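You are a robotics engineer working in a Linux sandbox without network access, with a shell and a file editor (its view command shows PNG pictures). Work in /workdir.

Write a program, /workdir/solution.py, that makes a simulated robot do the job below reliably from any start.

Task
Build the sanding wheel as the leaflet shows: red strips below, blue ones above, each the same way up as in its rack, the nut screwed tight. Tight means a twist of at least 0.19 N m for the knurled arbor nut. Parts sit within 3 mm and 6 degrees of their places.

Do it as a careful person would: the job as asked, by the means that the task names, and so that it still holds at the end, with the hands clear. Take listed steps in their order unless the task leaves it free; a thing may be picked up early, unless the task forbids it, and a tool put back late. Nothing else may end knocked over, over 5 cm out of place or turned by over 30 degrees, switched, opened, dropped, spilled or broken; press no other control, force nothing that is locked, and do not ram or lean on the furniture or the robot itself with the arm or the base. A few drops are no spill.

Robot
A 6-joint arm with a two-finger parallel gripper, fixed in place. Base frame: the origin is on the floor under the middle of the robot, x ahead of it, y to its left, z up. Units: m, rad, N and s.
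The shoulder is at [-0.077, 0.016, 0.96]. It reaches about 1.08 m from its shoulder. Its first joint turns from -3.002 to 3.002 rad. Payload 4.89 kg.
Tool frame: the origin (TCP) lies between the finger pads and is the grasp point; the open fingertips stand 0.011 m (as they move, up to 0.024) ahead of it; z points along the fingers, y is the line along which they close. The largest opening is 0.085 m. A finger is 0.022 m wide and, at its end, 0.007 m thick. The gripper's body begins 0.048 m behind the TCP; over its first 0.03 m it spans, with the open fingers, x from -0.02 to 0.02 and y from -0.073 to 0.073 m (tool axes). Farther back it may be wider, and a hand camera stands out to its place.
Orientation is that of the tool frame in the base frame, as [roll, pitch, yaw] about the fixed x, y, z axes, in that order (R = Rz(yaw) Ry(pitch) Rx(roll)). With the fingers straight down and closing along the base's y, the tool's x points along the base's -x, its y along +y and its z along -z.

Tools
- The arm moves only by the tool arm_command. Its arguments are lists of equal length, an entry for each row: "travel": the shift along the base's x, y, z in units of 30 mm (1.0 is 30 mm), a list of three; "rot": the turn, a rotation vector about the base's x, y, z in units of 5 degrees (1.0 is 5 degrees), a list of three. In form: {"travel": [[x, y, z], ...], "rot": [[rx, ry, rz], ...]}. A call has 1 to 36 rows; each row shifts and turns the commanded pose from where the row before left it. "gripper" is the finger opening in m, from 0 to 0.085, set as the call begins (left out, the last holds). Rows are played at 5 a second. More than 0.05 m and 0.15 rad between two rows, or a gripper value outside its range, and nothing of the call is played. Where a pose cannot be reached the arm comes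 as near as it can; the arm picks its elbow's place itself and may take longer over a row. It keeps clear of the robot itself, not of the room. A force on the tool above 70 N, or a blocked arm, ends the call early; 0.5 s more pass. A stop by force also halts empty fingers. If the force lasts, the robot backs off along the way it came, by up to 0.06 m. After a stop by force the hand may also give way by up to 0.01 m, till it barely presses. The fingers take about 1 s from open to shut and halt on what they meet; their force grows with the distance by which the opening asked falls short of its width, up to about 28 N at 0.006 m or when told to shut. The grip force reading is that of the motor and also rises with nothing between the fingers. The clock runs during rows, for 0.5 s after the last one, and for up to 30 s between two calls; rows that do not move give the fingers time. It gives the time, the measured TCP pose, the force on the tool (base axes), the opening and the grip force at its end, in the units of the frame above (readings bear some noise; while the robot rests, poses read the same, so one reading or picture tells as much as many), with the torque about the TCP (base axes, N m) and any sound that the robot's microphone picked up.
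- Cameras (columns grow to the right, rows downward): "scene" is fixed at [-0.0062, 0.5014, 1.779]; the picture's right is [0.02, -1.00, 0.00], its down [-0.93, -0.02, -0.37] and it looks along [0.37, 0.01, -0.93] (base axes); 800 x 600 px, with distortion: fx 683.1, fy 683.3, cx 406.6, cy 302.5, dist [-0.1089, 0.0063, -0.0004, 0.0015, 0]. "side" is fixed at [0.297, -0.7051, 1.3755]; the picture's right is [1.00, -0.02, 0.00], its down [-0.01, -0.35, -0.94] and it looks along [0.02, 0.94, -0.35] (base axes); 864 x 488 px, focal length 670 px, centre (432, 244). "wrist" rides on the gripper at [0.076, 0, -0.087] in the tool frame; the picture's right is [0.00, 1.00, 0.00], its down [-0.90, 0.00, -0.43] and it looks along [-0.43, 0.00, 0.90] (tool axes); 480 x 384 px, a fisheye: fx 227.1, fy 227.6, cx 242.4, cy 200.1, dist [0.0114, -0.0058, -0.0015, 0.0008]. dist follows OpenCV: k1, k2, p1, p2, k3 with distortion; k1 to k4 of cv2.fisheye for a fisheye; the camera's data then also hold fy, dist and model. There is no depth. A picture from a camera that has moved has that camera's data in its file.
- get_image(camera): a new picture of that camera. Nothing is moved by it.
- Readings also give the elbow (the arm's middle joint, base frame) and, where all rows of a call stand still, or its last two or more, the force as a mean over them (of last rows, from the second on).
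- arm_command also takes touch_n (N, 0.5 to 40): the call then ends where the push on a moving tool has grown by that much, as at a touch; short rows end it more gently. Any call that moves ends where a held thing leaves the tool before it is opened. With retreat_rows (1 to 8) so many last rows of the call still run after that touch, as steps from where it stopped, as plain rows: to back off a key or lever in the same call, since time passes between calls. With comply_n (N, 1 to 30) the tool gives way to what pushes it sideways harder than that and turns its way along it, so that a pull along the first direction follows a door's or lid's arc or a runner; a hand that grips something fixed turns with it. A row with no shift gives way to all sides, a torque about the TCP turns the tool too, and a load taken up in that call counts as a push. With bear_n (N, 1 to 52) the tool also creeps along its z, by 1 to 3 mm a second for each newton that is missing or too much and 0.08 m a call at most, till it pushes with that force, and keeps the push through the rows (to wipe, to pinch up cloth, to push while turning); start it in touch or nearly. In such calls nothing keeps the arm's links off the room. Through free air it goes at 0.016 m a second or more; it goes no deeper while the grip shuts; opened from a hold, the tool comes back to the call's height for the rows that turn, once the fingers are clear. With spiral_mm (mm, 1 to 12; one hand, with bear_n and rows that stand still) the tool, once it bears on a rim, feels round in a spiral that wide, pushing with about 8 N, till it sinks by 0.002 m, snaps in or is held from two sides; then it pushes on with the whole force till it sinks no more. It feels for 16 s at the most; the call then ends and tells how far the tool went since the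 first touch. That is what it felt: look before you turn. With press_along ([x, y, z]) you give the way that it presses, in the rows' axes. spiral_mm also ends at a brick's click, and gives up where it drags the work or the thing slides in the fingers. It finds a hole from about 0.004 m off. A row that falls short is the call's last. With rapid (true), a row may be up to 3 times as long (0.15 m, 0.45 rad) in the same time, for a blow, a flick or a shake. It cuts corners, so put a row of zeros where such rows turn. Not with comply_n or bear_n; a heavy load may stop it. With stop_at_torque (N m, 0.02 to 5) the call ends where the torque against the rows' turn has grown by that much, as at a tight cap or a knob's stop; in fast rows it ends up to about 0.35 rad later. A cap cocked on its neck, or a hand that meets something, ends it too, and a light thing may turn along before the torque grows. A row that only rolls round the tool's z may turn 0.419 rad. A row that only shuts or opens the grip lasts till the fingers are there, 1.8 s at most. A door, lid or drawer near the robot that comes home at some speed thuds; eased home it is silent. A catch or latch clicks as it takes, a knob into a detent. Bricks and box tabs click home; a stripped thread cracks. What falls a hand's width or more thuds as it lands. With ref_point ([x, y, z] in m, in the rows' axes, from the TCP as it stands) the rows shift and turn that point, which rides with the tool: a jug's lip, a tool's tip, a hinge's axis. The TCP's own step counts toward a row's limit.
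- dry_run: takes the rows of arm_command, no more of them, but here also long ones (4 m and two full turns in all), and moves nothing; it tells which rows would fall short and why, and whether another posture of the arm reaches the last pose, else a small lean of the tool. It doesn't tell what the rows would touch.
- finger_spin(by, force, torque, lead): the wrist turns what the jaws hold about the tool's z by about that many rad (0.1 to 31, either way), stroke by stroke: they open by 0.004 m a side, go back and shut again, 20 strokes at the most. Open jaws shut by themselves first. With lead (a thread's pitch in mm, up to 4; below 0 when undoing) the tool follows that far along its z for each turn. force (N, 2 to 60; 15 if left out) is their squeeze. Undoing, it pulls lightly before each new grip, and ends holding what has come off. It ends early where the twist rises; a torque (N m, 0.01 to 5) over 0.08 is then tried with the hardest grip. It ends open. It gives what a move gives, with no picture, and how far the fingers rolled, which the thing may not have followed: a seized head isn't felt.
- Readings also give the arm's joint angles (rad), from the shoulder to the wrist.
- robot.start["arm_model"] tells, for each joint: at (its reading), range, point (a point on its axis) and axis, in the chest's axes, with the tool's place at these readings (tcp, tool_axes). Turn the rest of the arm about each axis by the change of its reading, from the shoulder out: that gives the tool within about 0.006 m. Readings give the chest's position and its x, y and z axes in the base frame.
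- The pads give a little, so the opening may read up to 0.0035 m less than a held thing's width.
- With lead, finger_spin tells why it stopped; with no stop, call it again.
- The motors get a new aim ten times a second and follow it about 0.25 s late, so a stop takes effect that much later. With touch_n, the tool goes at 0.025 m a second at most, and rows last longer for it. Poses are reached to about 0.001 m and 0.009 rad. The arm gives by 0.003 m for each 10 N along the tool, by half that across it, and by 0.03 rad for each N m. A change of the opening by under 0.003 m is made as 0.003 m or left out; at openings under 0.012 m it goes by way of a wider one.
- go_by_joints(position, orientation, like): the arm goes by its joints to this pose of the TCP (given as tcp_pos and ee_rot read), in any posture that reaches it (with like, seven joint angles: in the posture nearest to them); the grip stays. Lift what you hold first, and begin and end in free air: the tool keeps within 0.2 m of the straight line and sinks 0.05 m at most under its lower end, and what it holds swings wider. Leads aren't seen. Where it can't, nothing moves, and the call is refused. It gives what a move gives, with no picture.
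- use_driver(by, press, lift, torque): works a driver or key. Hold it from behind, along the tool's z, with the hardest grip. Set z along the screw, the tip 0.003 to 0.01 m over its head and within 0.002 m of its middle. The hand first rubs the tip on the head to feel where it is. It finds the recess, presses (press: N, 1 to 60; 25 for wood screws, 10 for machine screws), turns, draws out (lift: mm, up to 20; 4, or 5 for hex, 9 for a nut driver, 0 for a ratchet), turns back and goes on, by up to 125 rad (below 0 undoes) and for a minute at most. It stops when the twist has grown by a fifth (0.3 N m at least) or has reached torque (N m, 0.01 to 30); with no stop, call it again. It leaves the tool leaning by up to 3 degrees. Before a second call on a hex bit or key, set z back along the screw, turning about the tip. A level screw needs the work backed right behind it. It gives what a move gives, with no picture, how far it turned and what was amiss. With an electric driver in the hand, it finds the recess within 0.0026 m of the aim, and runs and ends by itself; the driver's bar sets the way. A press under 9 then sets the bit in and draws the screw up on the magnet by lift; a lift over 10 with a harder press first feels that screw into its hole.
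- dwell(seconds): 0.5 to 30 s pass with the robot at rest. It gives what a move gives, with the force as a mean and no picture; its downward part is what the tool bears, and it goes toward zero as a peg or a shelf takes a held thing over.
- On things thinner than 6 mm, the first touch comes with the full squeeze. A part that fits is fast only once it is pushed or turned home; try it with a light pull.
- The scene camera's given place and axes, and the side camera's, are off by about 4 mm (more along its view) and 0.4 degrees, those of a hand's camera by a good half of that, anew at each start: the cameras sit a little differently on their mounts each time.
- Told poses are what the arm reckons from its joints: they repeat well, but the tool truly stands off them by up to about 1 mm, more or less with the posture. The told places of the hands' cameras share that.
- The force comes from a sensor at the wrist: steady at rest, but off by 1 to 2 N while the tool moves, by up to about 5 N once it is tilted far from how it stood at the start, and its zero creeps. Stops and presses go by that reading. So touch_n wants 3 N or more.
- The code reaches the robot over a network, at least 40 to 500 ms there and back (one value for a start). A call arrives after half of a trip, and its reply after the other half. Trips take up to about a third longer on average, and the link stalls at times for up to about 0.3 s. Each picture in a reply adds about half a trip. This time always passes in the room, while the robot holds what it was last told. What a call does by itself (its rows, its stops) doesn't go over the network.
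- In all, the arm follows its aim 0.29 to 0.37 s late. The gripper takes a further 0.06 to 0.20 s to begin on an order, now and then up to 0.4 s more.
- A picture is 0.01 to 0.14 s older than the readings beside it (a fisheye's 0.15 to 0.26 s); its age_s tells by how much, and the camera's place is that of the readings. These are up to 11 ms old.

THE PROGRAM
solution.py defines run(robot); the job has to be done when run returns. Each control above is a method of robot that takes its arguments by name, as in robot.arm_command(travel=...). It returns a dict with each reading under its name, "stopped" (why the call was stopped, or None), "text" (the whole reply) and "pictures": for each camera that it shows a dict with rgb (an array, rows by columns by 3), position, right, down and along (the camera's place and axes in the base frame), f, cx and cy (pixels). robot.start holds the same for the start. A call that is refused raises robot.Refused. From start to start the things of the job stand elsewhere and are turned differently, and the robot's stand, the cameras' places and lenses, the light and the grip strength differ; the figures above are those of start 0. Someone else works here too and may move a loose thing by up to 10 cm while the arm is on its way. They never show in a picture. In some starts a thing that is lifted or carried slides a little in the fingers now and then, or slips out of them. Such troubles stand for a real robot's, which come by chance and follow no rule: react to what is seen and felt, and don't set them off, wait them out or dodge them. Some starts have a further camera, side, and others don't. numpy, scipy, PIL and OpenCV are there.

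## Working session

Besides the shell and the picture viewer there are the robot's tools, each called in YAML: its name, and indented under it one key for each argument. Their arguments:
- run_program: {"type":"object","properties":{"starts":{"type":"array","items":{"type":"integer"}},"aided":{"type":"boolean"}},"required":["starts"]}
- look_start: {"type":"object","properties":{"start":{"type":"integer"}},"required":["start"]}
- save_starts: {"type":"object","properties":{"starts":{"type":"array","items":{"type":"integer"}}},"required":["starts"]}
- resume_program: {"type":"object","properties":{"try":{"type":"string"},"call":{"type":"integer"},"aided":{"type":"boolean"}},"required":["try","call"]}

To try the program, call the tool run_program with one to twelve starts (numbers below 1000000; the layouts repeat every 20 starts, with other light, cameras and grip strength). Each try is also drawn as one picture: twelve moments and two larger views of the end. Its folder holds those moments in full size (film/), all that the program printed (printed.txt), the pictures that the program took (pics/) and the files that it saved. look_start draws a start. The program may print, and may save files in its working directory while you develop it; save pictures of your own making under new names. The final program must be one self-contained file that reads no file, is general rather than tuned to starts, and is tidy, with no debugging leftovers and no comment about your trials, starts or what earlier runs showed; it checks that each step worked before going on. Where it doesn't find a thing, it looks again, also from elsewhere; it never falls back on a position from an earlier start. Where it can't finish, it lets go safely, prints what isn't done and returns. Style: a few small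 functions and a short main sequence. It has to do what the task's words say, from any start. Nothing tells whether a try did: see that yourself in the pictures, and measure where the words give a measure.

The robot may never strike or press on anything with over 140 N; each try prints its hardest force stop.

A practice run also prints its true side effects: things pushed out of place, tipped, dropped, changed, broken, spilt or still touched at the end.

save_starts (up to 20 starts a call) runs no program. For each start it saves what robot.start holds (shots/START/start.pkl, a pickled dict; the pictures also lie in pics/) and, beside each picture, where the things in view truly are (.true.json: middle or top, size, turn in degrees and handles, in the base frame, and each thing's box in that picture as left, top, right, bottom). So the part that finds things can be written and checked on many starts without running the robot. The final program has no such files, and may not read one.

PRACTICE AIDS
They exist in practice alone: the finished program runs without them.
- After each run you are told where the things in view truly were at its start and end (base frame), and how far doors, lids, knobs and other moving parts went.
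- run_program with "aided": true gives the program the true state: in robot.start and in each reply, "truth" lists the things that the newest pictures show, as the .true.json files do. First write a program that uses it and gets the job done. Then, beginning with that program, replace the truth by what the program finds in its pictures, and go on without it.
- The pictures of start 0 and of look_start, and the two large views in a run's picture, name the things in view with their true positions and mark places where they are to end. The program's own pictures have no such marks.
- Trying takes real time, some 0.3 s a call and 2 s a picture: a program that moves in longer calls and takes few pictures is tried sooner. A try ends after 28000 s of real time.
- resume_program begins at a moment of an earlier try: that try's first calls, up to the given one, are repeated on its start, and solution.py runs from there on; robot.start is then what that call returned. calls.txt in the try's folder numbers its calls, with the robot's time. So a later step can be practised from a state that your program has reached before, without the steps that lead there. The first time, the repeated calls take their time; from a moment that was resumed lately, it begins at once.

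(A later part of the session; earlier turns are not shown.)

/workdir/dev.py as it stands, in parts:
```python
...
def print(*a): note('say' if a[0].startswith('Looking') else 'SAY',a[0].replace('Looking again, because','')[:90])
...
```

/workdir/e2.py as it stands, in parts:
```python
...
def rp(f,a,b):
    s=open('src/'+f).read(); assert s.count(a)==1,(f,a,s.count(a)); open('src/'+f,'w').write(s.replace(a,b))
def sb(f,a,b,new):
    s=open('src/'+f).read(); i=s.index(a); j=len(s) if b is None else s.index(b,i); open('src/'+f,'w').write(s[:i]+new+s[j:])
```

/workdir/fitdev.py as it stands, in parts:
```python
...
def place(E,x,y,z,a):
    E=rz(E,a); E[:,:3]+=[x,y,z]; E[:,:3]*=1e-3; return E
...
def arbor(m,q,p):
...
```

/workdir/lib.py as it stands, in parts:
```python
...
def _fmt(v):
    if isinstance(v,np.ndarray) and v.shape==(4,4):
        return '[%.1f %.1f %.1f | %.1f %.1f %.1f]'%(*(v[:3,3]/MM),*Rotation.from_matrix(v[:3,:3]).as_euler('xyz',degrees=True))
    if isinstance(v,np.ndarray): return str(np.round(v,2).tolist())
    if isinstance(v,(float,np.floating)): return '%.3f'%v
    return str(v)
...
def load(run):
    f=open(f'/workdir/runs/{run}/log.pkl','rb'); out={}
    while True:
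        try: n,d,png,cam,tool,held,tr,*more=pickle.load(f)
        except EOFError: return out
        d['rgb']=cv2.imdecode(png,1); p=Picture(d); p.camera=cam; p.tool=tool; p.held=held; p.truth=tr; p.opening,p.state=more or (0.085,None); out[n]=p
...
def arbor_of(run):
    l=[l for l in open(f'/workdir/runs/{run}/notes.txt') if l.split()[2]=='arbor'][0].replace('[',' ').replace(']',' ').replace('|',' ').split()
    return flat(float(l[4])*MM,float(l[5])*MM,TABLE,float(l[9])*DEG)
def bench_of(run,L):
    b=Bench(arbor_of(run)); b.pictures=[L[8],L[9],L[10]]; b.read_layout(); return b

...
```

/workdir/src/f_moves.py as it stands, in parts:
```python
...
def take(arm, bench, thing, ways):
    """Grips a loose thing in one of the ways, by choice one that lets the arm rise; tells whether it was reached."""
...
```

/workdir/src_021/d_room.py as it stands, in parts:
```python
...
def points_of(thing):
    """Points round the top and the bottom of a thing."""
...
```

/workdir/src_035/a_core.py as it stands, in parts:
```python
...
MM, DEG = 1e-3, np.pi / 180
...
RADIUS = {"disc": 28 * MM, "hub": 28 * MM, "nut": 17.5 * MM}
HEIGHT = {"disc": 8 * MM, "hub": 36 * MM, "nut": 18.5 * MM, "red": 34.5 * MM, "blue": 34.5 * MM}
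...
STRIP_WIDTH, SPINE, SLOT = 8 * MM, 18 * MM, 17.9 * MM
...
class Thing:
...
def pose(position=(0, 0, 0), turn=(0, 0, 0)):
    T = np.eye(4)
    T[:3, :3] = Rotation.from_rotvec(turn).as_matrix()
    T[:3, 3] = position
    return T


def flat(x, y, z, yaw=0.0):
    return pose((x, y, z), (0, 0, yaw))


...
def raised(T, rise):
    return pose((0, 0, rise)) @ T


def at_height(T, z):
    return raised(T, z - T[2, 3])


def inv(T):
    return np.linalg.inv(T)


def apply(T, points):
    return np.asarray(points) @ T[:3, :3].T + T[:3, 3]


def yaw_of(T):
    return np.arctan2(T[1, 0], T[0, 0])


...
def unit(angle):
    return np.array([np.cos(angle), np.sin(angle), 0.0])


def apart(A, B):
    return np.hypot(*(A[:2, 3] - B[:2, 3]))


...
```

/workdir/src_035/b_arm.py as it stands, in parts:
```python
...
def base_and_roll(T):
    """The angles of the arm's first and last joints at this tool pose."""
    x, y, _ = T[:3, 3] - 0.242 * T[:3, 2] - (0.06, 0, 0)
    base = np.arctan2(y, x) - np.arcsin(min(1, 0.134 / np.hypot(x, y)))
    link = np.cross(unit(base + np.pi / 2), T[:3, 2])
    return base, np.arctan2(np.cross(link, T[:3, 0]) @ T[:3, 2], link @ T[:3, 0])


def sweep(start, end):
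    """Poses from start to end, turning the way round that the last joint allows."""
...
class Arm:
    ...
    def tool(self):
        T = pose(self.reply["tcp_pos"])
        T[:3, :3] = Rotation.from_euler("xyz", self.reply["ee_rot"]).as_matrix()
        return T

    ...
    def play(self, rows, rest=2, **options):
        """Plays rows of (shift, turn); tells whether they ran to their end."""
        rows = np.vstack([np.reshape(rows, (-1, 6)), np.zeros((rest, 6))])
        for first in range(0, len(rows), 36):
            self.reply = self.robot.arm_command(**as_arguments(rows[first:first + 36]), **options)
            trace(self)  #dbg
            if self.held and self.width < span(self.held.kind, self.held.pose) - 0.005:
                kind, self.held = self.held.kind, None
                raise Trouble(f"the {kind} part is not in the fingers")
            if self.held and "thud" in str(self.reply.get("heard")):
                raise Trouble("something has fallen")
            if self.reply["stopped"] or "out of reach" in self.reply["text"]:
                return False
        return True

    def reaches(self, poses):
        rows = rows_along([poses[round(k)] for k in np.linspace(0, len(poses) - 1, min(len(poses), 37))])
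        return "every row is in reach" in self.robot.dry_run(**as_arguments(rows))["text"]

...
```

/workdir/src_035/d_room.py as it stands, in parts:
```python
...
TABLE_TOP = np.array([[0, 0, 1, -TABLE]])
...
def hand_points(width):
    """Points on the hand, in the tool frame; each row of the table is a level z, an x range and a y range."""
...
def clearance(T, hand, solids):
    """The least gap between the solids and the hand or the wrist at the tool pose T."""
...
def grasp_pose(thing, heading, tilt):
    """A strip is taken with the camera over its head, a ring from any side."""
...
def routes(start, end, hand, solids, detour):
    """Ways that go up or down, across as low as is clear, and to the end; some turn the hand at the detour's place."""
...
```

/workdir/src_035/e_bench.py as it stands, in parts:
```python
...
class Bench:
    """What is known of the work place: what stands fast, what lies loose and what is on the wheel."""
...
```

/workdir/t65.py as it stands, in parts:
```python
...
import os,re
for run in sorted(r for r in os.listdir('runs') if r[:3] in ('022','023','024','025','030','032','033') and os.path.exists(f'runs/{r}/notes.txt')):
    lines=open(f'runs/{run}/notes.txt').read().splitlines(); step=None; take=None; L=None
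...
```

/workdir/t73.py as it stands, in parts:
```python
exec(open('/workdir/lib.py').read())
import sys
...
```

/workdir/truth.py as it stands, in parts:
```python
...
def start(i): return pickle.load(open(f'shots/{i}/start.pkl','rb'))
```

View /workdir/v/a.png

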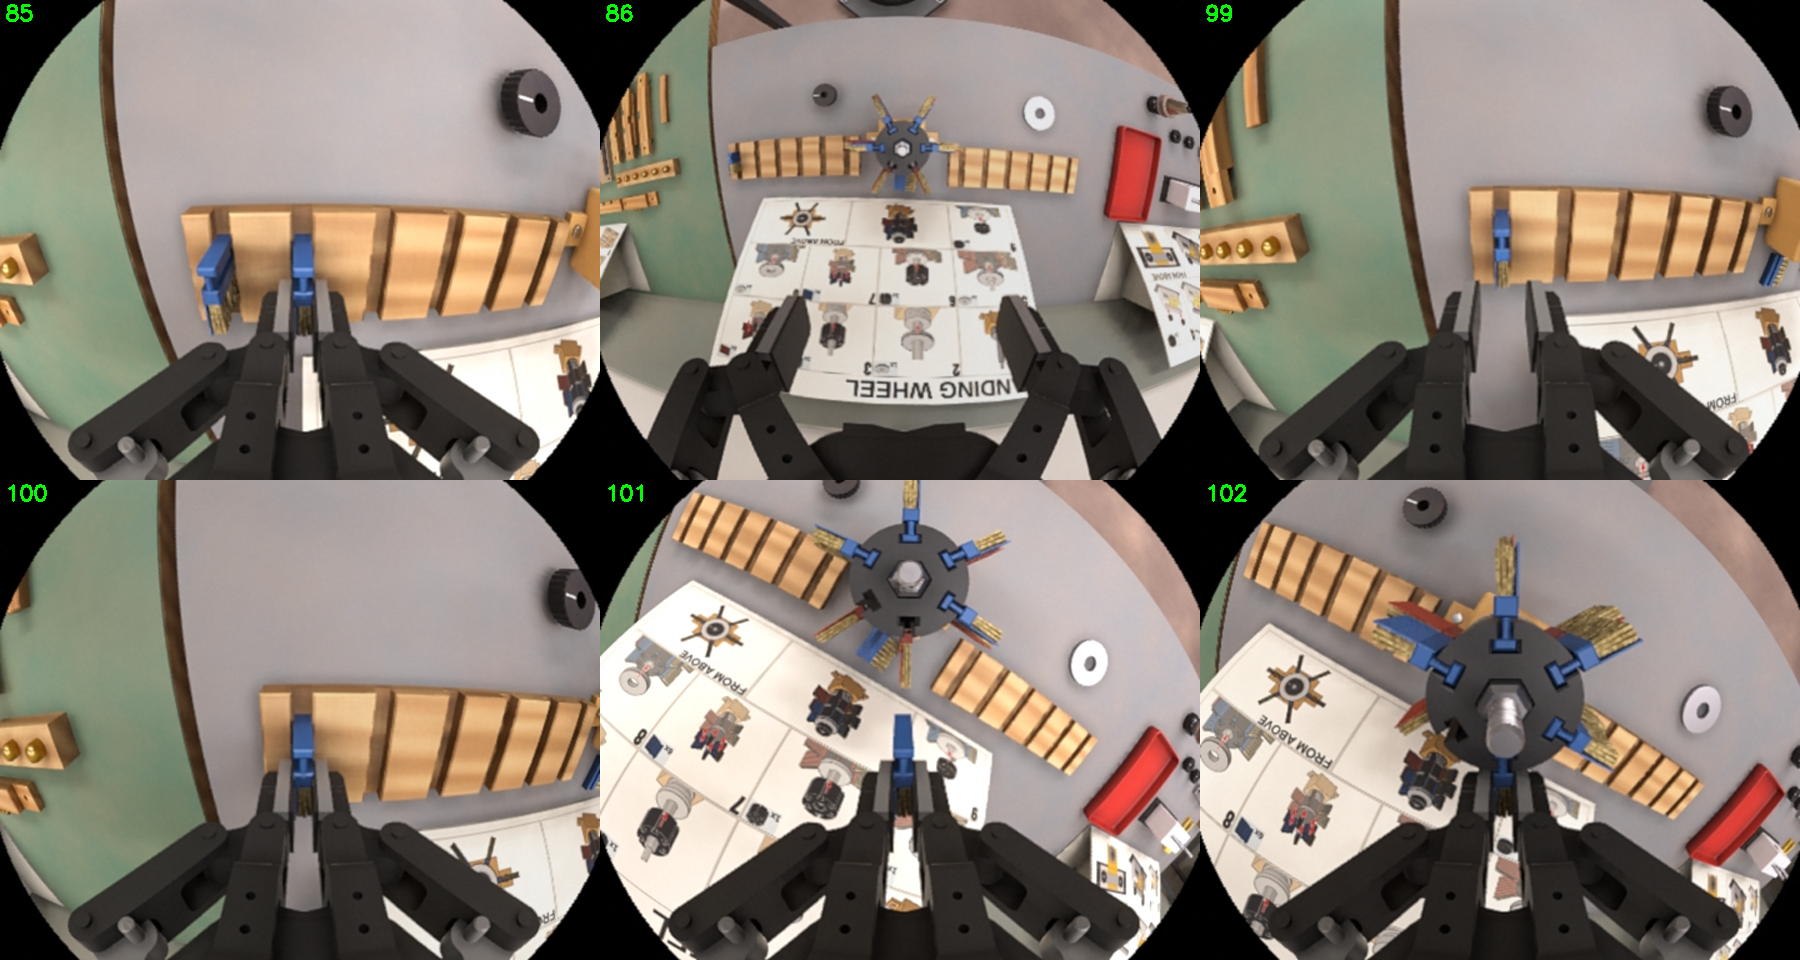

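```bash
cd /workdir && cat > t74.py <<'E'
exec(open('/workdir/lib.py').read())
import os,re
NAME=dict(red='long',blue='short',disc='disc',hub='hub',nut='nut')
for run in sorted(r for r in os.listdir('runs') if r[:3] in ('022','023','024','025','030','032','033','034','035') and os.path.exists(f'runs/{r}/notes.txt')):
    lines=open(f'runs/{run}/notes.txt').read().splitlines(); step=None; take=None; L=None
    for i,l in enumerate(lines):
        if ' STEP ' in l: step=l.split()[3]
        if ' take ' in l: take=l
        if 'not in the fingers' in l and take:
            if L is None: L=load(run); A=arbor_of(run)
            n=int(l.split()[1][1:]); kind=take.split()[3]; name=NAME[kind]
            def lst(k): return {tuple((apply(inv(A),t['centre'])/MM).round().astype(int).tolist())+(t.get('tilt'),) for t in (L[k].truth or []) if name in t['name'] and 'centre' in t} if k in L else set()
            before=set().union(*[lst(k) for k in range(max(1,n-6),n+1)])
            out={p for k in range(n+1,n+5) for p in lst(k) if all(np.abs(np.subtract(p[:3],q[:3])).max()>3 for q in before)}
            print(run[:3],run[9:],kind,'step',step,'from',*take.split()[4:6],'->',sorted(out)[:1])
E
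python3 t74.py
```

```text
022 1 disc step 0 from [117.3 -50.4 -> [(80, -34, 4, 0)]
022 1 hub step 1 from [-10.7 -135.6 -> [(-15, -130, 18, 0)]
022 1 blue step 10 from [113.1 34.5 -> []
022 10 hub step 1 from [102.2 -30.0 -> []
024 1 red step 4 from [-159.0 20.2 -> []
024 1 blue step 15 from [264.9 27.9 -> []
024 10 hub step 0 from [3.1 66.7 -> [(47, 59, 18, 0)]
024 21 hub step 1 from [-10.2 -136.9 -> [(-26, -126, 18, 0)]
024 21 disc step 8 from [198.4 -31.4 -> []
025 11 red step 7 from [-270.9 -35.3 -> [(-88, -17, 19, 90)]
025 11 disc step 8 from [196.2 -46.6 -> []
025 14 disc step 16 from [-181.2 -147.1 -> [(-72, -64, 19, 0)]
025 14 nut step 16 from [280.0 -70.0 -> []
025 15 red step 6 from [-253.0 7.5 -> [(-253, 28, 23, 0)]
025 15 blue step 13 from [205.0 20.2 -> []
025 15 blue step 13 from [243.0 20.5 -> [(226, -11, 12, 90)]
025 16 red step 3 from [93.5 -134.1 -> [(-31, -140, 4, 90)]
025 19 disc step 8 from [173.6 -109.2 -> []
030 55 hub step 9 from [-319.8 -116.1 -> []
030 55 blue step 10 from [129.0 21.5 -> [(128, 47, 24, 90)]
030 58 red step 6 from [-263.3 -45.8 -> [(-101, -114, 4, 90)]
030 58 blue step 10 from [129.0 21.5 -> [(106, 93, 4, 90)]
030 73 hub step 1 from [84.8 -101.4 -> [(114, -90, 28, 90)]
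030 73 red step 4 from [-167.0 14.2 -> [(-115, 48, 32, 0)]
032 118 hub step 9 from [18.6 -169.7 -> [(12, -167, 18, 0)]
033 101 disc step 8 from [-156.2 -45.0 -> []
033 101 blue step 13 from [189.0 31.2 -> [(187, 54, 23, 1)]
033 103 red step 6 from [-241.0 21.5 -> [(36, 59, 4, 90)]
033 105 hub step 1 from [43.4 -142.4 -> [(55, -155, 18, 0)]
033 107 red step 5 from [-235.0 11.8 -> []
033 108 blue step 14 from [243.0 -28.0 -> [(148, -20, 19, 90)]
033 110 disc step 0 from [-29.3 -72.3 -> []
033 110 blue step 10 from [131.0 46.0 -> [(133, -10, 17, 179)]
033 111 red step 7 from [-270.9 -35.3 -> [(-156, -75, 4, 90)]
034 100 disc step 8 from [-80.1 -143.3 -> []
034 100 blue step 13 from [197.0 -0.8 -> [(106, 5, 32, 1)]
034 115 hub step 1 from [81.8 -42.9 -> [(91, -138, 29, 29)]
035 108 red step 4 from [-179.0 20.2 -> [(-80, -34, 17, 180)]
035 108 hub step 9 from [-223.5 -134.9 -> [(-201, -133, 18, 0)]
035 115 disc step 8 from [-115.2 -144.2 -> []
035 115 blue step 12 from [167.0 21.8 -> [(150, 35, 19, 90)]
035 115 blue step 13 from [205.0 22.2 -> []
035 120 blue step 14 from [234.9 -0.5 -> [(-7, 62, 4, 90)]
035 121 blue step 11 from [151.0 30.8 -> [(33, -544, -709, 90)]
035 122 disc step 16 from [-241.1 -91.7 -> []
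035 125 red step 7 from [-288.9 8.7 -> [(-126, 85, 13, 90)]
```

```bash
cd /workdir && cat > e73.py <<'E'
exec(open('/workdir/e2.py').read())
sb('d_room.py','def routes(',None,'''def routes(start, end, ways, hand, solids):
    """For each way, a list of stops: poses that go up or down, across as low as is clear, and to the end."""
    solids = solids + [TABLE_TOP]
    least = min(0.012, *(clearance(at_height(T, 1.3), hand, solids) - 0.002 for T in (start, end)))
    for stops, lowest in itertools.product(ways, (max, min)):
        for z in np.arange(lowest(start[2, 3], end[2, 3]), 1.16, 0.012):
            level = [at_height(T, z) for T in (start, *stops, end)]
            across = [T for A, B in zip(level, level[1:]) for T in sweep(A, B)]
            if all(clearance(T, hand, solids) > least for T in across):
                yield sweep(start, level[0]), across + sweep(level[-1], end)
                break
''')
rp('a_core.py','''def inv(T):''','''def at_point(T, point):
    return pose(point - T[:3, 3]) @ T


def inv(T):''')
sb('f_moves.py','def travel(','        if arm.reaches(first + rest):','''def shape_of(arm, opening=0):
    """The points of the hand and of what it holds."""
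    hand = hand_points(round(max(arm.width, opening), 3))
    return np.vstack([hand, points_of(arm.held)]) if arm.held else hand


def travel(arm, bench, target, stops=(), **options):
    """Goes to the target on a clear way, if need be turning the hand before the arbor; tells whether there was one."""
    ways = [stops] + [[at_point(T, apply(bench.arbor, (0, -0.05, 0)))] for T in (target, arm.tool)]
    for first, rest in routes(arm.tool, target, ways, shape_of(arm, options.get("gripper", 0)), bench.solids()):
''')
rp('f_moves.py','''def enter_slot(arm, bench, hub, place):''','''def carry_round(arm, bench, place):
    """Carries a strip low round the front of the wheel, where it cannot fall far or out of reach, to its slot's side."""
    first, last = bench.side_of(arm.tool), bench.side_of(place.pose)
    stops = [at_point(place.pose, bench.arbor[:3, 3] + 0.11 * bench.sides[k] + (0, 0, 0.055 + HEIGHT[place.kind]))
             @ inv(arm.held.pose) for k in range(last, first, np.sign(first - last) or 1)[::-1] or [last]]
    if clearance(stops[-1], shape_of(arm), bench.solids()) > 0.005:
        travel(arm, bench, stops[-1], stops[:-1])


def enter_slot(arm, bench, hub, place):''')
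E
echo
```

```text
(no output)
```

```bash
cd /workdir && python3 - <<'E'
s=open('e73.py').read()
i=s.index("    stops = [at_point(place.pose"); j=s.index("    if clearance(stops[-1]")
s=s[:i]+'''    sides = bench.sides[list(range(last, first, np.sign(first - last) or 1))[::-1] or [last]]
    stops = [at_point(place.pose @ inv(arm.held.pose), bench.arbor[:3, 3] + 0.13 * side + (0, 0, 0.096)) for side in sides]
'''+s[j:]
s+='''
rp('f_moves.py',"""    hover = HEIGHT["hub"] + 0.003
    if not travel(arm, bench, place.pose @ flat(0.045, 0, hover + 0.005) @ inv(arm.held.pose)):
""","""    hover, beside = HEIGHT["hub"] + 0.003, pose(0.045 * bench.sides[bench.side_of(place.pose)])
    if not travel(arm, bench, beside @ raised(place.pose, hover + 0.005) @ inv(arm.held.pose)):
""")
rp('f_moves.py',"""    if not any(enter_slot(""","""    carry_round(arm, bench, place)
    if not any(enter_slot(""")
rp('e_bench.py',"""        self.doubt = None  # where a thing could not be taken
""","""        self.doubt = None  # where a thing could not be taken
        self.sides = np.array([arbor[:3, :3] @ unit(-k * np.pi / 3) for k in range(4)])  # right, before and left of the wheel
""")
rp('e_bench.py',"""    def over_support(""","""    def side_of(self, T):
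        return np.argmax(self.sides @ (T[:3, 3] - self.arbor[:3, 3]))

    def over_support(""")
'''
open('e73.py','w').write(s)
E
python3 e73.py && sed -n '/^def shape_of/,/^def overview/p;/^def carry_round/,/^def enter_slot/p' src/f_moves.py
cat > t75.py <<'E'
exec(open('/workdir/lib.py').read())
class R:
    def __init__(s): s.tool=None; s.width=0.007; s.held=None
    def reaches(s,p): return True
    def play(s,rows,**k):
        for r in rows:
            T=pose(turn=r[3:])@s.tool; T[:3,3]=s.tool[:3,3]+r[:3]; s.tool=T
        out.append(_fmt(inv(b.arbor)@s.tool)+' %d'%len(rows)); return True
for run in ('035_start124','035_start125'):
    L=load(run); b=bench_of(run,L)
    for k,place in enumerate(b.places):
        if place.kind in RADIUS: continue
        b.built=k; th=min((t for t in b.loose if t.kind==place.kind),key=lambda t:apart(t.pose,b.arbor)); b.loose.remove(th)
        a=R(); g=grasp_pose(th,0,0); a.held=Thing(th.kind,inv(g)@th.pose); a.tool=raised(g,0.02); out=[]
        carry_round(a,b,place); travel(a,b,pose(0.045 * b.sides[b.side_of(place.pose)])@raised(place.pose,0.044)@inv(a.held.pose))
        print(place.kind,round(yaw_of(inv(b.arbor)@place.pose)/DEG),*[o.replace('180.0 ','').replace('-0.0 ','').replace(' 0.0 ',' ') for o in out])
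E
python3 t75.py
```

```text
def shape_of(arm, opening=0):
    """The points of the hand and of what it holds."""
    hand = hand_points(round(max(arm.width, opening), 3))
    return np.vstack([hand, points_of(arm.held)]) if arm.held else hand


def travel(arm, bench, target, stops=(), **options):
    """Goes to the target on a clear way, if need be turning the hand before the arbor; tells whether there was one."""
    ways = [stops] + [[at_point(T, apply(bench.arbor, (0, -0.05, 0)))] for T in (target, arm.tool)]
    for first, rest in routes(arm.tool, target, ways, shape_of(arm, options.get("gripper", 0)), bench.solids()):
        if arm.reaches(first + rest):
            if not (arm.play(rows_along(first), rest=0) and arm.play(rows_along(rest), **options)):
                raise Trouble("the arm was stopped on its way")
            return True
    note("no way", inv(bench.arbor) @ target)  #dbg
    return False


def overview(frame, x=0.0, y=0.05, z=0.36):
def carry_round(arm, bench, place):
    """Carries a strip low round the front of the wheel, where it cannot fall far or out of reach, to its slot's side."""
    first, last = bench.side_of(arm.tool), bench.side_of(place.pose)
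    sides = bench.sides[list(range(last, first, np.sign(first - last) or 1))[::-1] or [last]]
    stops = [at_point(place.pose @ inv(arm.held.pose), bench.arbor[:3, 3] + 0.13 * side + (0, 0, 0.096)) for side in sides]
    if clearance(stops[-1], shape_of(arm), bench.solids()) > 0.005:
        travel(arm, bench, stops[-1], stops[:-1])


def enter_slot(arm, bench, hub, place):
red 0 [-132.6 37.3 108.0 | -86.5] 2 [130.0 96.0 | 180.0] 25 [130.0 163.8 | 180.0] 2 [86.4 163.8 | 180.0] 4
red -60 [-170.5 34.9 108.0 | -86.5] 2 [65.0 -112.6 96.0 | 120.0] 28 [65.0 -112.6 163.8 | 120.0] 2 [43.2 -74.8 163.8 | 120.0] 4
red -120 [-208.5 32.6 96.0 | -86.5] 1 [-65.0 -112.6 96.0 | 60.0] 22 [-65.0 -112.6 163.8 | 60.0] 2 [-43.2 -74.8 163.8 | 60.0] 4
red 180 [-246.4 30.3 96.0 | -86.5] 1 [-130.0 96.0 | -0.0] 14 [-130.0 163.8 | -0.0] 2 [-86.4 163.8 | -0.0] 4
red 60 [-284.3 28.0 108.0 | -86.5] 2 [130.0 96.0 | -120.0] 19 [130.0 175.8 | -120.0] 2 [65.7 35.9 163.8 | -120.0] 4
red 120 [-322.3 25.7 96.0 | -86.5] 1 [-130.0 96.0 | -60.0] 7 [-130.0 175.8 | -60.0] 2 [-65.7 35.9 163.8 | -60.0] 4
blue 180 [90.8 42.7 168.0 | -89.5] 3 [-130.0 96.0 | 0.0] 26 [-130.0 207.8 | 0.0] 3 [-86.4 207.8 | 0.0] 4
blue -120 [128.8 43.0 120.0 | -89.5] 2 [-65.0 -112.6 96.0 | 60.0] 28 [-65.0 -112.6 207.8 | 60.0] 3 [-43.2 -74.8 207.8 | 60.0] 4
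blue -60 [166.8 43.3 108.0 | -89.5] 2 [65.0 -112.6 96.0 | 120.0] 23 [65.0 -112.6 207.8 | 120.0] 3 [43.2 -74.8 207.8 | 120.0] 4
blue 0 [204.8 43.7 96.0 | -89.5] 1 [130.0 96.0 | -180.0] 15 [130.0 207.8 | -180.0] 3 [86.4 207.8 | 180.0] 4
blue 120 [242.8 44.0 120.0 | -89.5] 2 [-130.0 96.0 | -60.0] 18 [-130.0 219.8 | -60.0] 4 [-65.7 35.9 207.8 | -60.0] 4
blue 60 [280.8 44.3 96.0 | -89.5] 1 [130.0 96.0 | -120.0] 7 [130.0 219.8 | -120.0] 4 [65.7 35.9 207.8 | -120.0] 4
red 0 [-99.9 38.8 108.0 | -88.0] 2 [130.0 96.0 | 180.0] 25 [130.0 163.8 | 180.0] 2 [86.4 163.8 | 180.0] 4
red -60 [-137.9 37.5 108.0 | -88.0] 2 [65.0 -112.6 96.0 | 120.0] 28 [65.0 -112.6 163.8 | 120.0] 2 [43.2 -74.8 163.8 | 120.0] 4
red -120 [-175.8 36.1 108.0 | -88.0] 2 [-65.0 -112.6 96.0 | 60.0] 22 [-65.0 -112.6 163.8 | 60.0] 2 [-43.2 -74.8 163.8 | 60.0] 4
red 180 [-213.8 34.8 96.0 | -88.0] 1 [-130.0 96.0 | -0.0] 14 [-130.0 163.8 | -0.0] 2 [-86.4 163.8 | -0.0] 4
red 60 [-251.8 33.5 108.0 | -88.0] 2 [130.0 96.0 | -120.0] 18 [130.0 175.8 | -120.0] 2 [65.7 35.9 163.8 | -120.0] 4
red 120 [-289.8 32.2 96.0 | -88.0] 1 [-130.0 96.0 | -60.0] 7 [-130.0 175.8 | -60.0] 2 [-65.7 35.9 163.8 | -60.0] 4
blue 180 [101.6 34.0 156.0 | -101.5] 3 [-130.0 96.0 | -0.0] 27 [-130.0 207.8 | -0.0] 3 [-86.4 207.8 | 0.0] 4
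blue -120 [138.8 26.4 120.0 | -101.5] 2 [-65.0 -112.6 96.0 | 60.0] 79 [-65.0 -112.6 207.8 | 60.0] 3 [-43.2 -74.8 207.8 | 60.0] 4
blue -60 [176.1 18.8 96.0 | -101.5] 1 [65.0 -112.6 96.0 | 120.0] 21 [65.0 -112.6 207.8 | 120.0] 3 [43.2 -74.8 207.8 | 120.0] 4
blue 0 [213.3 11.2 96.0 | -101.5] 1 [130.0 96.0 | 180.0] 13 [130.0 207.8 | 180.0] 3 [86.4 207.8 | -180.0] 4
blue 120 [250.5 3.7 120.0 | -101.5] 2 [-130.0 96.0 | -60.0] 18 [-130.0 219.8 | -60.0] 4 [-65.7 35.9 207.8 | -60.0] 4
blue 60 [287.8 -3.9 96.0 | -101.5] 1 [130.0 96.0 | -120.0] 6 [130.0 219.8 | -120.0] 4 [65.7 35.9 207.8 | -120.0] 4
```

```bash
cd /workdir && cp src_035/d_room.py src/d_room.py && cat > e74.py <<'E'
exec(open('/workdir/e2.py').read())
rp('d_room.py','pose(detour - T[:3, 3]) @ T','at_point(T, detour)')
sb('f_moves.py','def travel(','        if arm.reaches(first + rest):','''def travel(arm, bench, target, **options):
    """Goes to the target on a clear way; tells whether there was one."""
    hand = shape_of(arm, options.get("gripper", 0))
    for first, rest in routes(arm.tool, target, hand, bench.solids(), apply(bench.arbor, (0, -0.05, 0))):
''')
sb('f_moves.py','    sides = bench.sides[list','def enter_slot(','''    sides = range(last, first, np.sign(first - last) or 1)[::-1] or [last]
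    turns = sweep(arm.tool, place.pose @ inv(arm.held.pose))
    for count, side in enumerate(sides, 1):
        point = bench.arbor[:3, 3] + 0.13 * bench.sides[side] + (0, 0, 0.096)
        stop = at_point(turns[count * (len(turns) - 1) // len(sides)], point)
        if clearance(stop, shape_of(arm), bench.solids()) > 0.005:
            travel(arm, bench, stop)


''')
E
python3 e74.py; python3 t75.py | tail -12 | cut -c1-330
cat > t76.py <<'E'
exec(open('/workdir/lib.py').read())
import os
seen={}
for run in sorted(os.listdir('runs')):
    if run[:3] in('030','032','033','034','035'):
        s=int(run[9:])%20
        if s in seen: continue
        A=arbor_of(run); seen[s]=1; b=Bench(A); r=[]
        for k in range(6):
            P=A@flat(0,0,0.157,k*np.pi/3)@flat(SLOT,0,0); g=grasp_pose(Thing('blue',P),0,0); sd=b.sides[b.side_of(P)]
            v=[base_and_roll(T)[1]/DEG for T in (g,pose(.045*sd)@g,at_point(g,A[:3,3]+.13*sd+(0,0,.096)))]
            if max(map(abs,v))>150: r.append((k*60,np.round(v).tolist()))
        print(s,r)
E
python3 t76.py
```

```text
red 0 [-99.9 38.8 96.0 | -88.0] 1 [-65.0 -112.6 96.0 | -116.3] 6 [-65.0 -112.6 96.0 | -116.3] 1 [65.0 -112.6 96.0 | -144.6] 6 [65.0 -112.6 96.0 | -144.6] 1 [130.0 96.0 | 180.0] 7 [130.0 163.8 | 180.0] 2 [86.4 163.8 | 180.0] 4
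red -60 [-137.9 37.5 96.0 | -88.0] 1 [-65.0 -112.6 96.0 | -160.4] 12 [-65.0 -112.6 96.0 | -160.4] 1 [65.0 -112.6 96.0 | 120.0] 13 [65.0 -112.6 163.8 | 120.0] 2 [43.2 -74.8 163.8 | 120.0] 4
red -120 [-175.8 36.1 108.0 | -88.0] 2 [-65.0 -112.6 96.0 | 60.0] 22 [-65.0 -112.6 163.8 | 60.0] 2 [-43.2 -74.8 163.8 | 60.0] 4
red 180 [-213.8 34.8 96.0 | -88.0] 1 [-130.0 96.0 | 0.0] 14 [-130.0 163.8 | 0.0] 2 [-86.4 163.8 | -0.0] 4
red 60 [-251.8 33.5 96.0 | -88.0] 1 [-65.0 -112.6 96.0 | -97.1] 8 [-65.0 -112.6 96.0 | -97.1] 1 [65.0 -112.6 96.0 | -106.3] 6 [65.0 -112.6 108.0 | -106.3] 1 [130.0 96.0 | -120.0] 6 [130.0 175.8 | -120.0] 2 [65.7 35.9 163.8 | -120.0] 4
red 120 [-289.8 32.2 96.0 | -88.0] 1 [-130.0 96.0 | -60.0] 7 [-130.0 175.8 | -60.0] 2 [-65.7 35.9 163.8 | -60.0] 4
blue 180 [101.6 34.0 144.0 | -101.5] 2 [65.0 -112.6 96.0 | -72.5] 7 [65.0 -112.6 96.0 | -72.5] 1 [-65.0 -112.6 96.0 | -36.3] 7 [-65.0 -112.6 108.0 | -36.3] 1 [-130.0 96.0 | 0.0] 7 [-130.0 207.8 | 0.0] 3 [-86.4 207.8 | 0.0] 4
blue -120 [138.8 26.4 108.0 | -101.5] 2 [65.0 -112.6 96.0 | -20.8] 13 [65.0 -112.6 108.0 | -20.8] 1 [-65.0 -112.6 96.0 | 60.0] 13 [-65.0 -112.6 207.8 | 60.0] 3 [-43.2 -74.8 207.8 | 60.0] 4
blue -60 [176.1 18.8 96.0 | -101.5] 1 [65.0 -112.6 96.0 | 120.0] 21 [65.0 -112.6 207.8 | 120.0] 3 [43.2 -74.8 207.8 | 120.0] 4
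blue 0 [213.3 11.2 96.0 | -101.5] 1 [130.0 96.0 | 180.0] 13 [130.0 207.8 | 180.0] 3 [86.4 207.8 | 180.0] 4
blue 120 [250.5 3.7 96.0 | -101.5] 1 [65.0 -112.6 96.0 | -91.1] 8 [65.0 -112.6 96.0 | -91.1] 1 [-65.0 -112.6 96.0 | -75.6] 6 [-65.0 -112.6 120.0 | -75.6] 1 [-130.0 96.0 | -60.0] 6 [-130.0 219.8 | -60.0] 4 [-65.7 35.9 207.8 | -60.0] 4
blue 60 [287.8 -3.9 96.0 | -101.5] 1 [130.0 96.0 | -120.0] 6 [130.0 219.8 | -120.0] 4 [65.7 35.9 207.8 | -120.0] 4
0 [(240, [-153.0, -151.0, -149.0])]
2 [(240, [-157.0, -155.0, -153.0])]
4 [(240, [-159.0, -157.0, -155.0])]
9 [(240, [-157.0, -156.0, -154.0])]
15 []
16 []
18 [(240, [-153.0, -150.0, -147.0])]
19 [(240, [-153.0, -151.0, -148.0])]
10 [(240, [-157.0, -155.0, -153.0])]
13 []
6 [(240, [-164.0, -162.0, -160.0])]
14 [(240, [-153.0, -151.0, -149.0])]
1 [(240, [-162.0, -160.0, -159.0])]
3 [(240, [-158.0, -156.0, -154.0])]
5 [(240, [-166.0, -164.0, -162.0])]
7 [(240, [-158.0, -156.0, -154.0])]
8 [(240, [-153.0, -151.0, -149.0])]
11 [(240, [-153.0, -151.0, -148.0])]
12 []
17 [(240, [-153.0, -151.0, -149.0])]
```

```bash
cd /workdir && sed -i 's/0.13 \* bench.sides\[side\]/0.12 * bench.sides[side]/' src/f_moves.py && python3 t75.py | cut -c1-250 | sed -n 7,12p; cat drop.py; ./build.sh
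```

```text
blue 180 [90.8 42.7 168.0 | -89.5] 3 [60.0 -103.9 96.0 | -62.0] 7 [60.0 -103.9 108.0 | -62.0] 1 [-60.0 -103.9 96.0 | -34.4] 6 [-60.0 -103.9 120.0 | -34.4] 1 [-120.0 96.0 | 0.0] 7 [-120.0 207.8 | 0.0] 3 [-86.4 207.8 | 0.0] 3
blue -120 [128.8 43.0 120.0 | -89.5] 2 [60.0 -103.9 96.0 | -18.3] 12 [60.0 -103.9 120.0 | -18.3] 1 [-60.0 -103.9 96.0 | 60.0] 13 [-60.0 -103.9 207.8 | 60.0] 3 [-43.2 -74.8 207.8 | 60.0] 3
blue -60 [166.8 43.3 120.0 | -89.5] 2 [60.0 -103.9 96.0 | 120.0] 23 [60.0 -103.9 207.8 | 120.0] 3 [43.2 -74.8 207.8 | 120.0] 3
blue 0 [204.8 43.7 108.0 | -89.5] 2 [120.0 96.0 | -180.0] 15 [120.0 207.8 | -180.0] 3 [86.4 207.8 | 180.0] 3
blue 120 [242.8 44.0 96.0 | -89.5] 1 [60.0 -103.9 96.0 | -82.1] 8 [60.0 -103.9 96.0 | -82.1] 1 [-60.0 -103.9 96.0 | -71.1] 5 [-60.0 -103.9 144.0 | -71.1] 2 [-120.0 96.0 | -60.0] 6 [-120.0 219.8 | -60.0] 4 [-65.7 35.9 207.8 | -60.0] 4
blue 60 [280.8 44.3 108.0 | -89.5] 2 [120.0 96.0 | -120.0] 7 [120.0 219.8 | -120.0] 4 [65.7 35.9 207.8 | -120.0] 4

# ---- practice only: let parts fall to exercise the recovery
_play=Arm.play; _R=[]
def _dropping(self,rows,rest=2,**options):
    rows=np.reshape(rows,(-1,6))
    if not _R: _R.extend([np.random.default_rng(int(abs(self.robot.start['pictures']['scene']['f'])*1e4)+SEED),NDROP])
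    if self.held and _R[1]>0 and not options and len(rows)>=2 and _R[0].random()<PDROP.get(self.held.kind,0):
        k=_R[0].integers(len(rows)); _R[1]-=1
        if k: _play(self,rows[:k],rest=0)
        kind=self.held.kind; note('drop',kind,inv(_B[0].arbor)@self.carried); self.held=None
        _play(self,rows[k:k+3],rest=1,gripper=self.width+0.006); _play(self,[],rest=3,gripper=0)
        raise Trouble(f"the {kind} part was dropped")
    return _play(self,rows,rest,**options)
Arm.play=_dropping
1494 solution.py
```

run_program:
  starts: [120,121,128,129,130,131]
  aided: true

```text
start 120: the program ran to its end; ended at 1413 s after 716 calls; force stops 0; side effects: none; picture: runs/036_start120/film.png
truly, at the start (base frame, m): flange disc middle [0.249, 0.616, 0.744], turned 27.0 degrees; flange disc middle [0.318, 0.532, 0.744], turned 100.0 degrees; flange disc middle [0.37, 0.449, 0.744], turned -15.0 degrees; slotted hub middle [0.112, 0.631, 0.758], turned -23.0 degrees; long sanding strip middle [0.276, 0.728, 0.763], turned 45.0 degrees; long sanding strip middle [0.303, 0.702, 0.763], turned 45.0 degrees; long sanding strip middle [0.33, 0.675, 0.763], turned 45.0 degrees; long sanding strip middle [0.356, 0.648, 0.763], turned 45.0 degrees; long sanding strip middle [0.383, 0.621, 0.763], turned 45.0 degrees; long sanding strip middle [0.41, 0.594, 0.763], turned 45.0 degrees; slotted hub middle [0.462, 0.24, 0.758], turned -13.0 degrees; short sanding strip middle [0.521, 0.459, 0.763], turned 43.0 degrees; short sanding strip middle [0.547, 0.431, 0.763], turned 43.0 degrees; short sanding strip middle [0.573, 0.404, 0.763], turned 43.0 degrees; short sanding strip middle [0.599, 0.376, 0.763], turned 43.0 degrees; short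 sanding strip middle [0.625, 0.349, 0.763], turned 43.0 degrees
truly, at the end (base frame, m): flange disc middle [0.446, 0.502, 0.902], turned -3.0 degrees; flange disc middle [0.446, 0.502, 0.858], turned 20.0 degrees; flange disc middle [0.446, 0.502, 0.814], turned 101.0 degrees; slotted hub middle [0.445, 0.502, 0.88], turned -45.0 degrees; long sanding strip middle [0.457, 0.544, 0.835], turned 75.0 degrees; long sanding strip middle [0.487, 0.514, 0.835], turned 15.0 degrees; long sanding strip middle [0.415, 0.532, 0.835], turned 135.0 degrees; long sanding strip middle [0.404, 0.491, 0.835], turned -165.0 degrees; long sanding strip middle [0.435, 0.461, 0.835], turned -105.0 degrees; long sanding strip middle [0.476, 0.472, 0.835], turned -45.0 degrees; slotted hub middle [0.446, 0.502, 0.836], turned 15.0 degrees; short sanding strip middle [0.436, 0.467, 0.879], turned -105.0 degrees; short sanding strip middle [0.42, 0.528, 0.879], turned 135.0 degrees; short sanding strip middle [0.411, 0.492, 0.879], turned -165.0 degrees; short sanding strip middle [0.471, 0.477, 0.879], turned -45.0 degrees; short sanding strip middle [0.455, 0.537, 0.879], turned 75.0 degrees
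 1403 p137 SAY The wheel is built and the nut is tight.

start 121: the program ran to its end; ended at 1032 s after 550 calls; force stops 0; side effects: none; picture: runs/036_start121/film.png
truly, at the start (base frame, m): flange disc middle [0.41, 0.545, 0.744], turned 164.0 degrees; flange disc middle [0.417, 0.797, 0.744], turned 123.0 degrees; flange disc middle [0.599, 0.347, 0.744], turned -142.0 degrees; slotted hub middle [0.448, 0.378, 0.758], turned 66.0 degrees; long sanding strip middle [0.393, 0.692, 0.763], turned 45.0 degrees; long sanding strip middle [0.419, 0.665, 0.763], turned 45.0 degrees; long sanding strip middle [0.446, 0.638, 0.763], turned 45.0 degrees; long sanding strip middle [0.473, 0.611, 0.763], turned 45.0 degrees; long sanding strip middle [0.5, 0.584, 0.763], turned 45.0 degrees; long sanding strip middle [0.526, 0.557, 0.763], turned 45.0 degrees; slotted hub middle [0.642, 0.186, 0.758], turned -160.0 degrees; short sanding strip middle [0.642, 0.452, 0.763], turned 43.0 degrees; short sanding strip middle [0.668, 0.425, 0.763], turned 43.0 degrees; short sanding strip middle [0.694, 0.397, 0.763], turned 43.0 degrees; short sanding strip middle [0.72, 0.369, 0.763], turned 43.0 degrees; short sanding strip middle [0.746, 0.341, 0.763], turned 43.0 degrees
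truly, at the end (base frame, m): flange disc middle [0.552, 0.467, 0.858], turned 134.0 degrees; flange disc middle [0.552, 0.466, 0.902], turned 152.0 degrees; flange disc middle [0.552, 0.467, 0.814], turned -112.0 degrees; slotted hub middle [0.552, 0.467, 0.836], turned 76.0 degrees; long sanding strip middle [0.562, 0.509, 0.835], turned 76.0 degrees; long sanding strip middle [0.593, 0.479, 0.835], turned 16.0 degrees; long sanding strip middle [0.521, 0.497, 0.835], turned 136.0 degrees; long sanding strip middle [0.51, 0.455, 0.835], turned -164.0 degrees; long sanding strip middle [0.541, 0.425, 0.835], turned -104.0 degrees; long sanding strip middle [0.582, 0.437, 0.835], turned -44.0 degrees; slotted hub middle [0.552, 0.467, 0.88], turned -106.0 degrees; short sanding strip middle [0.542, 0.432, 0.879], turned -106.0 degrees; short sanding strip middle [0.527, 0.493, 0.879], turned 134.0 degrees; short sanding strip middle [0.517, 0.458, 0.879], turned -166.0 degrees; short sanding strip middle [0.577, 0.441, 0.879], turned -46.0 degrees; short sanding strip middle [0.562, 0.502, 0.879], turned 74.0 degrees
 1024 p103 SAY The wheel is built and the nut is tight.

start 128: the program ran to its end; ended at 1274 s after 831 calls; force stops 0; side effects: none; picture: runs/036_start128/film.png
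truly, at the start (base frame, m): flange disc middle [0.314, 0.719, 0.744], turned 145.0 degrees; flange disc middle [0.493, 0.429, 0.744], turned 119.0 degrees; flange disc middle [0.601, 0.293, 0.744], turned 3.0 degrees; slotted hub middle [0.263, 0.636, 0.758], turned -96.0 degrees; long sanding strip middle [0.341, 0.811, 0.763], turned 46.0 degrees; long sanding strip middle [0.368, 0.784, 0.763], turned 46.0 degrees; long sanding strip middle [0.395, 0.758, 0.763], turned 46.0 degrees; long sanding strip middle [0.423, 0.731, 0.763], turned 46.0 degrees; long sanding strip middle [0.45, 0.705, 0.763], turned 46.0 degrees; long sanding strip middle [0.477, 0.679, 0.763], turned 46.0 degrees; slotted hub middle [0.39, 0.531, 0.758], turned 3.0 degrees; short sanding strip middle [0.569, 0.497, 0.763], turned 47.0 degrees; short sanding strip middle [0.596, 0.471, 0.763], turned 47.0 degrees; short sanding strip middle [0.624, 0.445, 0.763], turned 47.0 degrees; short sanding strip middle [0.652, 0.418, 0.763], turned 47.0 degrees; short sanding strip middle [0.679, 0.392, 0.763], turned 47.0 degrees
truly, at the end (base frame, m): flange disc middle [0.517, 0.573, 0.858], turned -51.0 degrees; flange disc middle [0.517, 0.573, 0.814], turned 113.0 degrees; flange disc middle [0.516, 0.573, 0.902], turned 75.0 degrees; slotted hub middle [0.516, 0.573, 0.88], turned -165.0 degrees; long sanding strip middle [0.527, 0.614, 0.835], turned 75.0 degrees; long sanding strip middle [0.558, 0.584, 0.835], turned 15.0 degrees; long sanding strip middle [0.486, 0.603, 0.835], turned 135.0 degrees; long sanding strip middle [0.475, 0.561, 0.835], turned -165.0 degrees; long sanding strip middle [0.506, 0.531, 0.835], turned -105.0 degrees; long sanding strip middle [0.547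, 0.542, 0.835], turned -45.0 degrees; slotted hub middle [0.516, 0.572, 0.836], turned 15.0 degrees; short sanding strip middle [0.49, 0.598, 0.879], turned 135.0 degrees; short sanding strip middle [0.481, 0.563, 0.879], turned -165.0 degrees; short sanding strip middle [0.507, 0.538, 0.879], turned -105.0 degrees; short sanding strip middle [0.542, 0.548, 0.879], turned -44.0 degrees; short sanding strip middle [0.524, 0.608, 0.879], turned 77.0 degrees
 1264 p144 SAY The wheel is built and the nut is tight.

start 129: the program ran to its end; ended at 1001 s after 602 calls; force stops 0; side effects: none; picture: runs/036_start129/film.png
truly, at the start (base frame, m): flange disc middle [0.266, 0.619, 0.744], turned 110.0 degrees; flange disc middle [0.534, 0.341, 0.744], turned -174.0 degrees; flange disc middle [0.588, 0.252, 0.744], turned 73.0 degrees; slotted hub middle [0.362, 0.545, 0.758], turned -62.0 degrees; long sanding strip middle [0.322, 0.737, 0.763], turned 51.0 degrees; long sanding strip middle [0.351, 0.713, 0.763], turned 51.0 degrees; long sanding strip middle [0.381, 0.689, 0.763], turned 51.0 degrees; long sanding strip middle [0.41, 0.665, 0.763], turned 51.0 degrees; long sanding strip middle [0.44, 0.641, 0.763], turned 51.0 degrees; long sanding strip middle [0.469, 0.617, 0.763], turned 51.0 degrees; slotted hub middle [0.246, 0.509, 0.758], turned 104.0 degrees; short sanding strip middle [0.583, 0.439, 0.763], turned 41.0 degrees; short sanding strip middle [0.608, 0.41, 0.763], turned 41.0 degrees; short sanding strip middle [0.633, 0.381, 0.763], turned 41.0 degrees; short sanding strip middle [0.658, 0.352, 0.763], turned 41.0 degrees; short sanding strip middle [0.682, 0.324, 0.763], turned 41.0 degrees
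truly, at the end (base frame, m): flange disc middle [0.516, 0.502, 0.902], turned 124.0 degrees; flange disc middle [0.516, 0.502, 0.814], turned -154.0 degrees; flange disc middle [0.516, 0.502, 0.858], turned 88.0 degrees; slotted hub middle [0.516, 0.502, 0.836], turned -105.0 degrees; long sanding strip middle [0.527, 0.544, 0.835], turned 75.0 degrees; long sanding strip middle [0.558, 0.514, 0.835], turned 15.0 degrees; long sanding strip middle [0.486, 0.533, 0.835], turned 135.0 degrees; long sanding strip middle [0.475, 0.491, 0.835], turned -165.0 degrees; long sanding strip middle [0.505, 0.461, 0.835], turned -105.0 degrees; long sanding strip middle [0.546, 0.472, 0.835], turned -45.0 degrees; slotted hub middle [0.516, 0.502, 0.88], turned 75.0 degrees; short sanding strip middle [0.491, 0.528, 0.879], turned 135.0 degrees; short sanding strip middle [0.507, 0.468, 0.879], turned -105.0 degrees; short sanding strip middle [0.482, 0.493, 0.879], turned -165.0 degrees; short sanding strip middle [0.542, 0.477, 0.879], turned -45.0 degrees; short sanding strip middle [0.525, 0.537, 0.879], turned 75.0 degrees
  992 p115 SAY The wheel is built and the nut is tight.

start 130: the program ran to its end; ended at 1026 s after 571 calls; force stops 0; side effects: none; picture: runs/036_start130/film.png
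truly, at the start (base frame, m): flange disc middle [0.356, 0.537, 0.744], turned 100.0 degrees; flange disc middle [0.276, 0.628, 0.744], turned -40.0 degrees; flange disc middle [0.48, 0.506, 0.744], turned 57.0 degrees; slotted hub middle [0.601, 0.582, 0.758], turned 133.0 degrees; long sanding strip middle [0.335, 0.735, 0.763], turned 57.0 degrees; long sanding strip middle [0.367, 0.715, 0.763], turned 57.0 degrees; long sanding strip middle [0.399, 0.694, 0.763], turned 57.0 degrees; long sanding strip middle [0.431, 0.674, 0.763], turned 57.0 degrees; long sanding strip middle [0.463, 0.653, 0.763], turned 57.0 degrees; long sanding strip middle [0.495, 0.633, 0.763], turned 57.0 degrees; slotted hub middle [0.602, 0.443, 0.758], turned 143.0 degrees; short sanding strip middle [0.661, 0.518, 0.763], turned 46.0 degrees; short sanding strip middle [0.689, 0.491, 0.763], turned 46.0 degrees; short sanding strip middle [0.717, 0.465, 0.763], turned 46.0 degrees; short sanding strip middle [0.744, 0.439, 0.763], turned 46.0 degrees; short sanding strip middle [0.772, 0.413, 0.763], turned 46.0 degrees
truly, at the end (base frame, m): flange disc middle [0.552, 0.537, 0.858], turned 70.0 degrees; flange disc middle [0.552, 0.538, 0.902], turned -90.0 degrees; flange disc middle [0.552, 0.537, 0.814], turned -80.0 degrees; slotted hub middle [0.551, 0.538, 0.88], turned 76.0 degrees; long sanding strip middle [0.565, 0.578, 0.835], turned 73.0 degrees; long sanding strip middle [0.594, 0.546, 0.835], turned 12.0 degrees; long sanding strip middle [0.522, 0.568, 0.835], turned 133.0 degrees; long sanding strip middle [0.51, 0.527, 0.835], turned -167.0 degrees; long sanding strip middle [0.539, 0.496, 0.835], turned -107.0 degrees; long sanding strip middle [0.581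, 0.506, 0.835], turned -47.0 degrees; slotted hub middle [0.552, 0.537, 0.836], turned -167.0 degrees; short sanding strip middle [0.517, 0.527, 0.879], turned -163.0 degrees; short sanding strip middle [0.525, 0.562, 0.879], turned 142.0 degrees; short sanding strip middle [0.543, 0.503, 0.879], turned -104.0 degrees; short sanding strip middle [0.577, 0.513, 0.879], turned -44.0 degrees; short sanding strip middle [0.56, 0.573, 0.879], turned 76.0 degrees
 1016 p109 SAY The wheel is built and the nut is tight.

start 131: the program ran to its end; ended at 1037 s after 547 calls; force stops 0; side effects: none; picture: runs/036_start131/film.png
truly, at the start (base frame, m): flange disc middle [0.273, 0.405, 0.744], turned 169.0 degrees; flange disc middle [0.074, 0.631, 0.744], turned -68.0 degrees; flange disc middle [0.516, 0.295, 0.744], turned 39.0 degrees; slotted hub middle [0.177, 0.51, 0.758], turned 125.0 degrees; long sanding strip middle [0.211, 0.652, 0.763], turned 46.0 degrees; long sanding strip middle [0.239, 0.625, 0.763], turned 46.0 degrees; long sanding strip middle [0.266, 0.599, 0.763], turned 46.0 degrees; long sanding strip middle [0.294, 0.573, 0.763], turned 46.0 degrees; long sanding strip middle [0.321, 0.547, 0.763], turned 46.0 degrees; long sanding strip middle [0.349, 0.521, 0.763], turned 46.0 degrees; slotted hub middle [0.436, 0.259, 0.758], turned -29.0 degrees; short sanding strip middle [0.502, 0.431, 0.763], turned 45.0 degrees; short sanding strip middle [0.529, 0.405, 0.763], turned 45.0 degrees; short sanding strip middle [0.556, 0.378, 0.763], turned 45.0 degrees; short sanding strip middle [0.583, 0.351, 0.763], turned 45.0 degrees; short sanding strip middle [0.61, 0.324, 0.763], turned 45.0 degrees
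truly, at the end (base frame, m): flange disc middle [0.411, 0.466, 0.814], turned 154.0 degrees; flange disc middle [0.411, 0.466, 0.902], turned 142.0 degrees; flange disc middle [0.41, 0.466, 0.858], turned 38.0 degrees; slotted hub middle [0.41, 0.467, 0.88], turned 74.0 degrees; long sanding strip middle [0.422, 0.508, 0.835], turned 75.0 degrees; long sanding strip middle [0.452, 0.478, 0.835], turned 15.0 degrees; long sanding strip middle [0.379, 0.497, 0.835], turned 135.0 degrees; long sanding strip middle [0.4, 0.425, 0.835], turned -105.0 degrees; long sanding strip middle [0.441, 0.437, 0.835], turned -45.0 degrees; long sanding strip middle [0.369, 0.455, 0.835], turned -165.0 degrees; slotted hub middle [0.41, 0.467, 0.836], turned -45.0 degrees; short sanding strip middle [0.375, 0.458, 0.879], turned -166.0 degrees; short sanding strip middle [0.385, 0.492, 0.879], turned 134.0 degrees; short sanding strip middle [0.401, 0.432, 0.879], turned -106.0 degrees; short sanding strip middle [0.435, 0.441, 0.879], turned -46.0 degrees; short sanding strip middle [0.42, 0.501, 0.879], turned 74.0 degrees
 1026 p103 SAY The wheel is built and the nut is tight.
```

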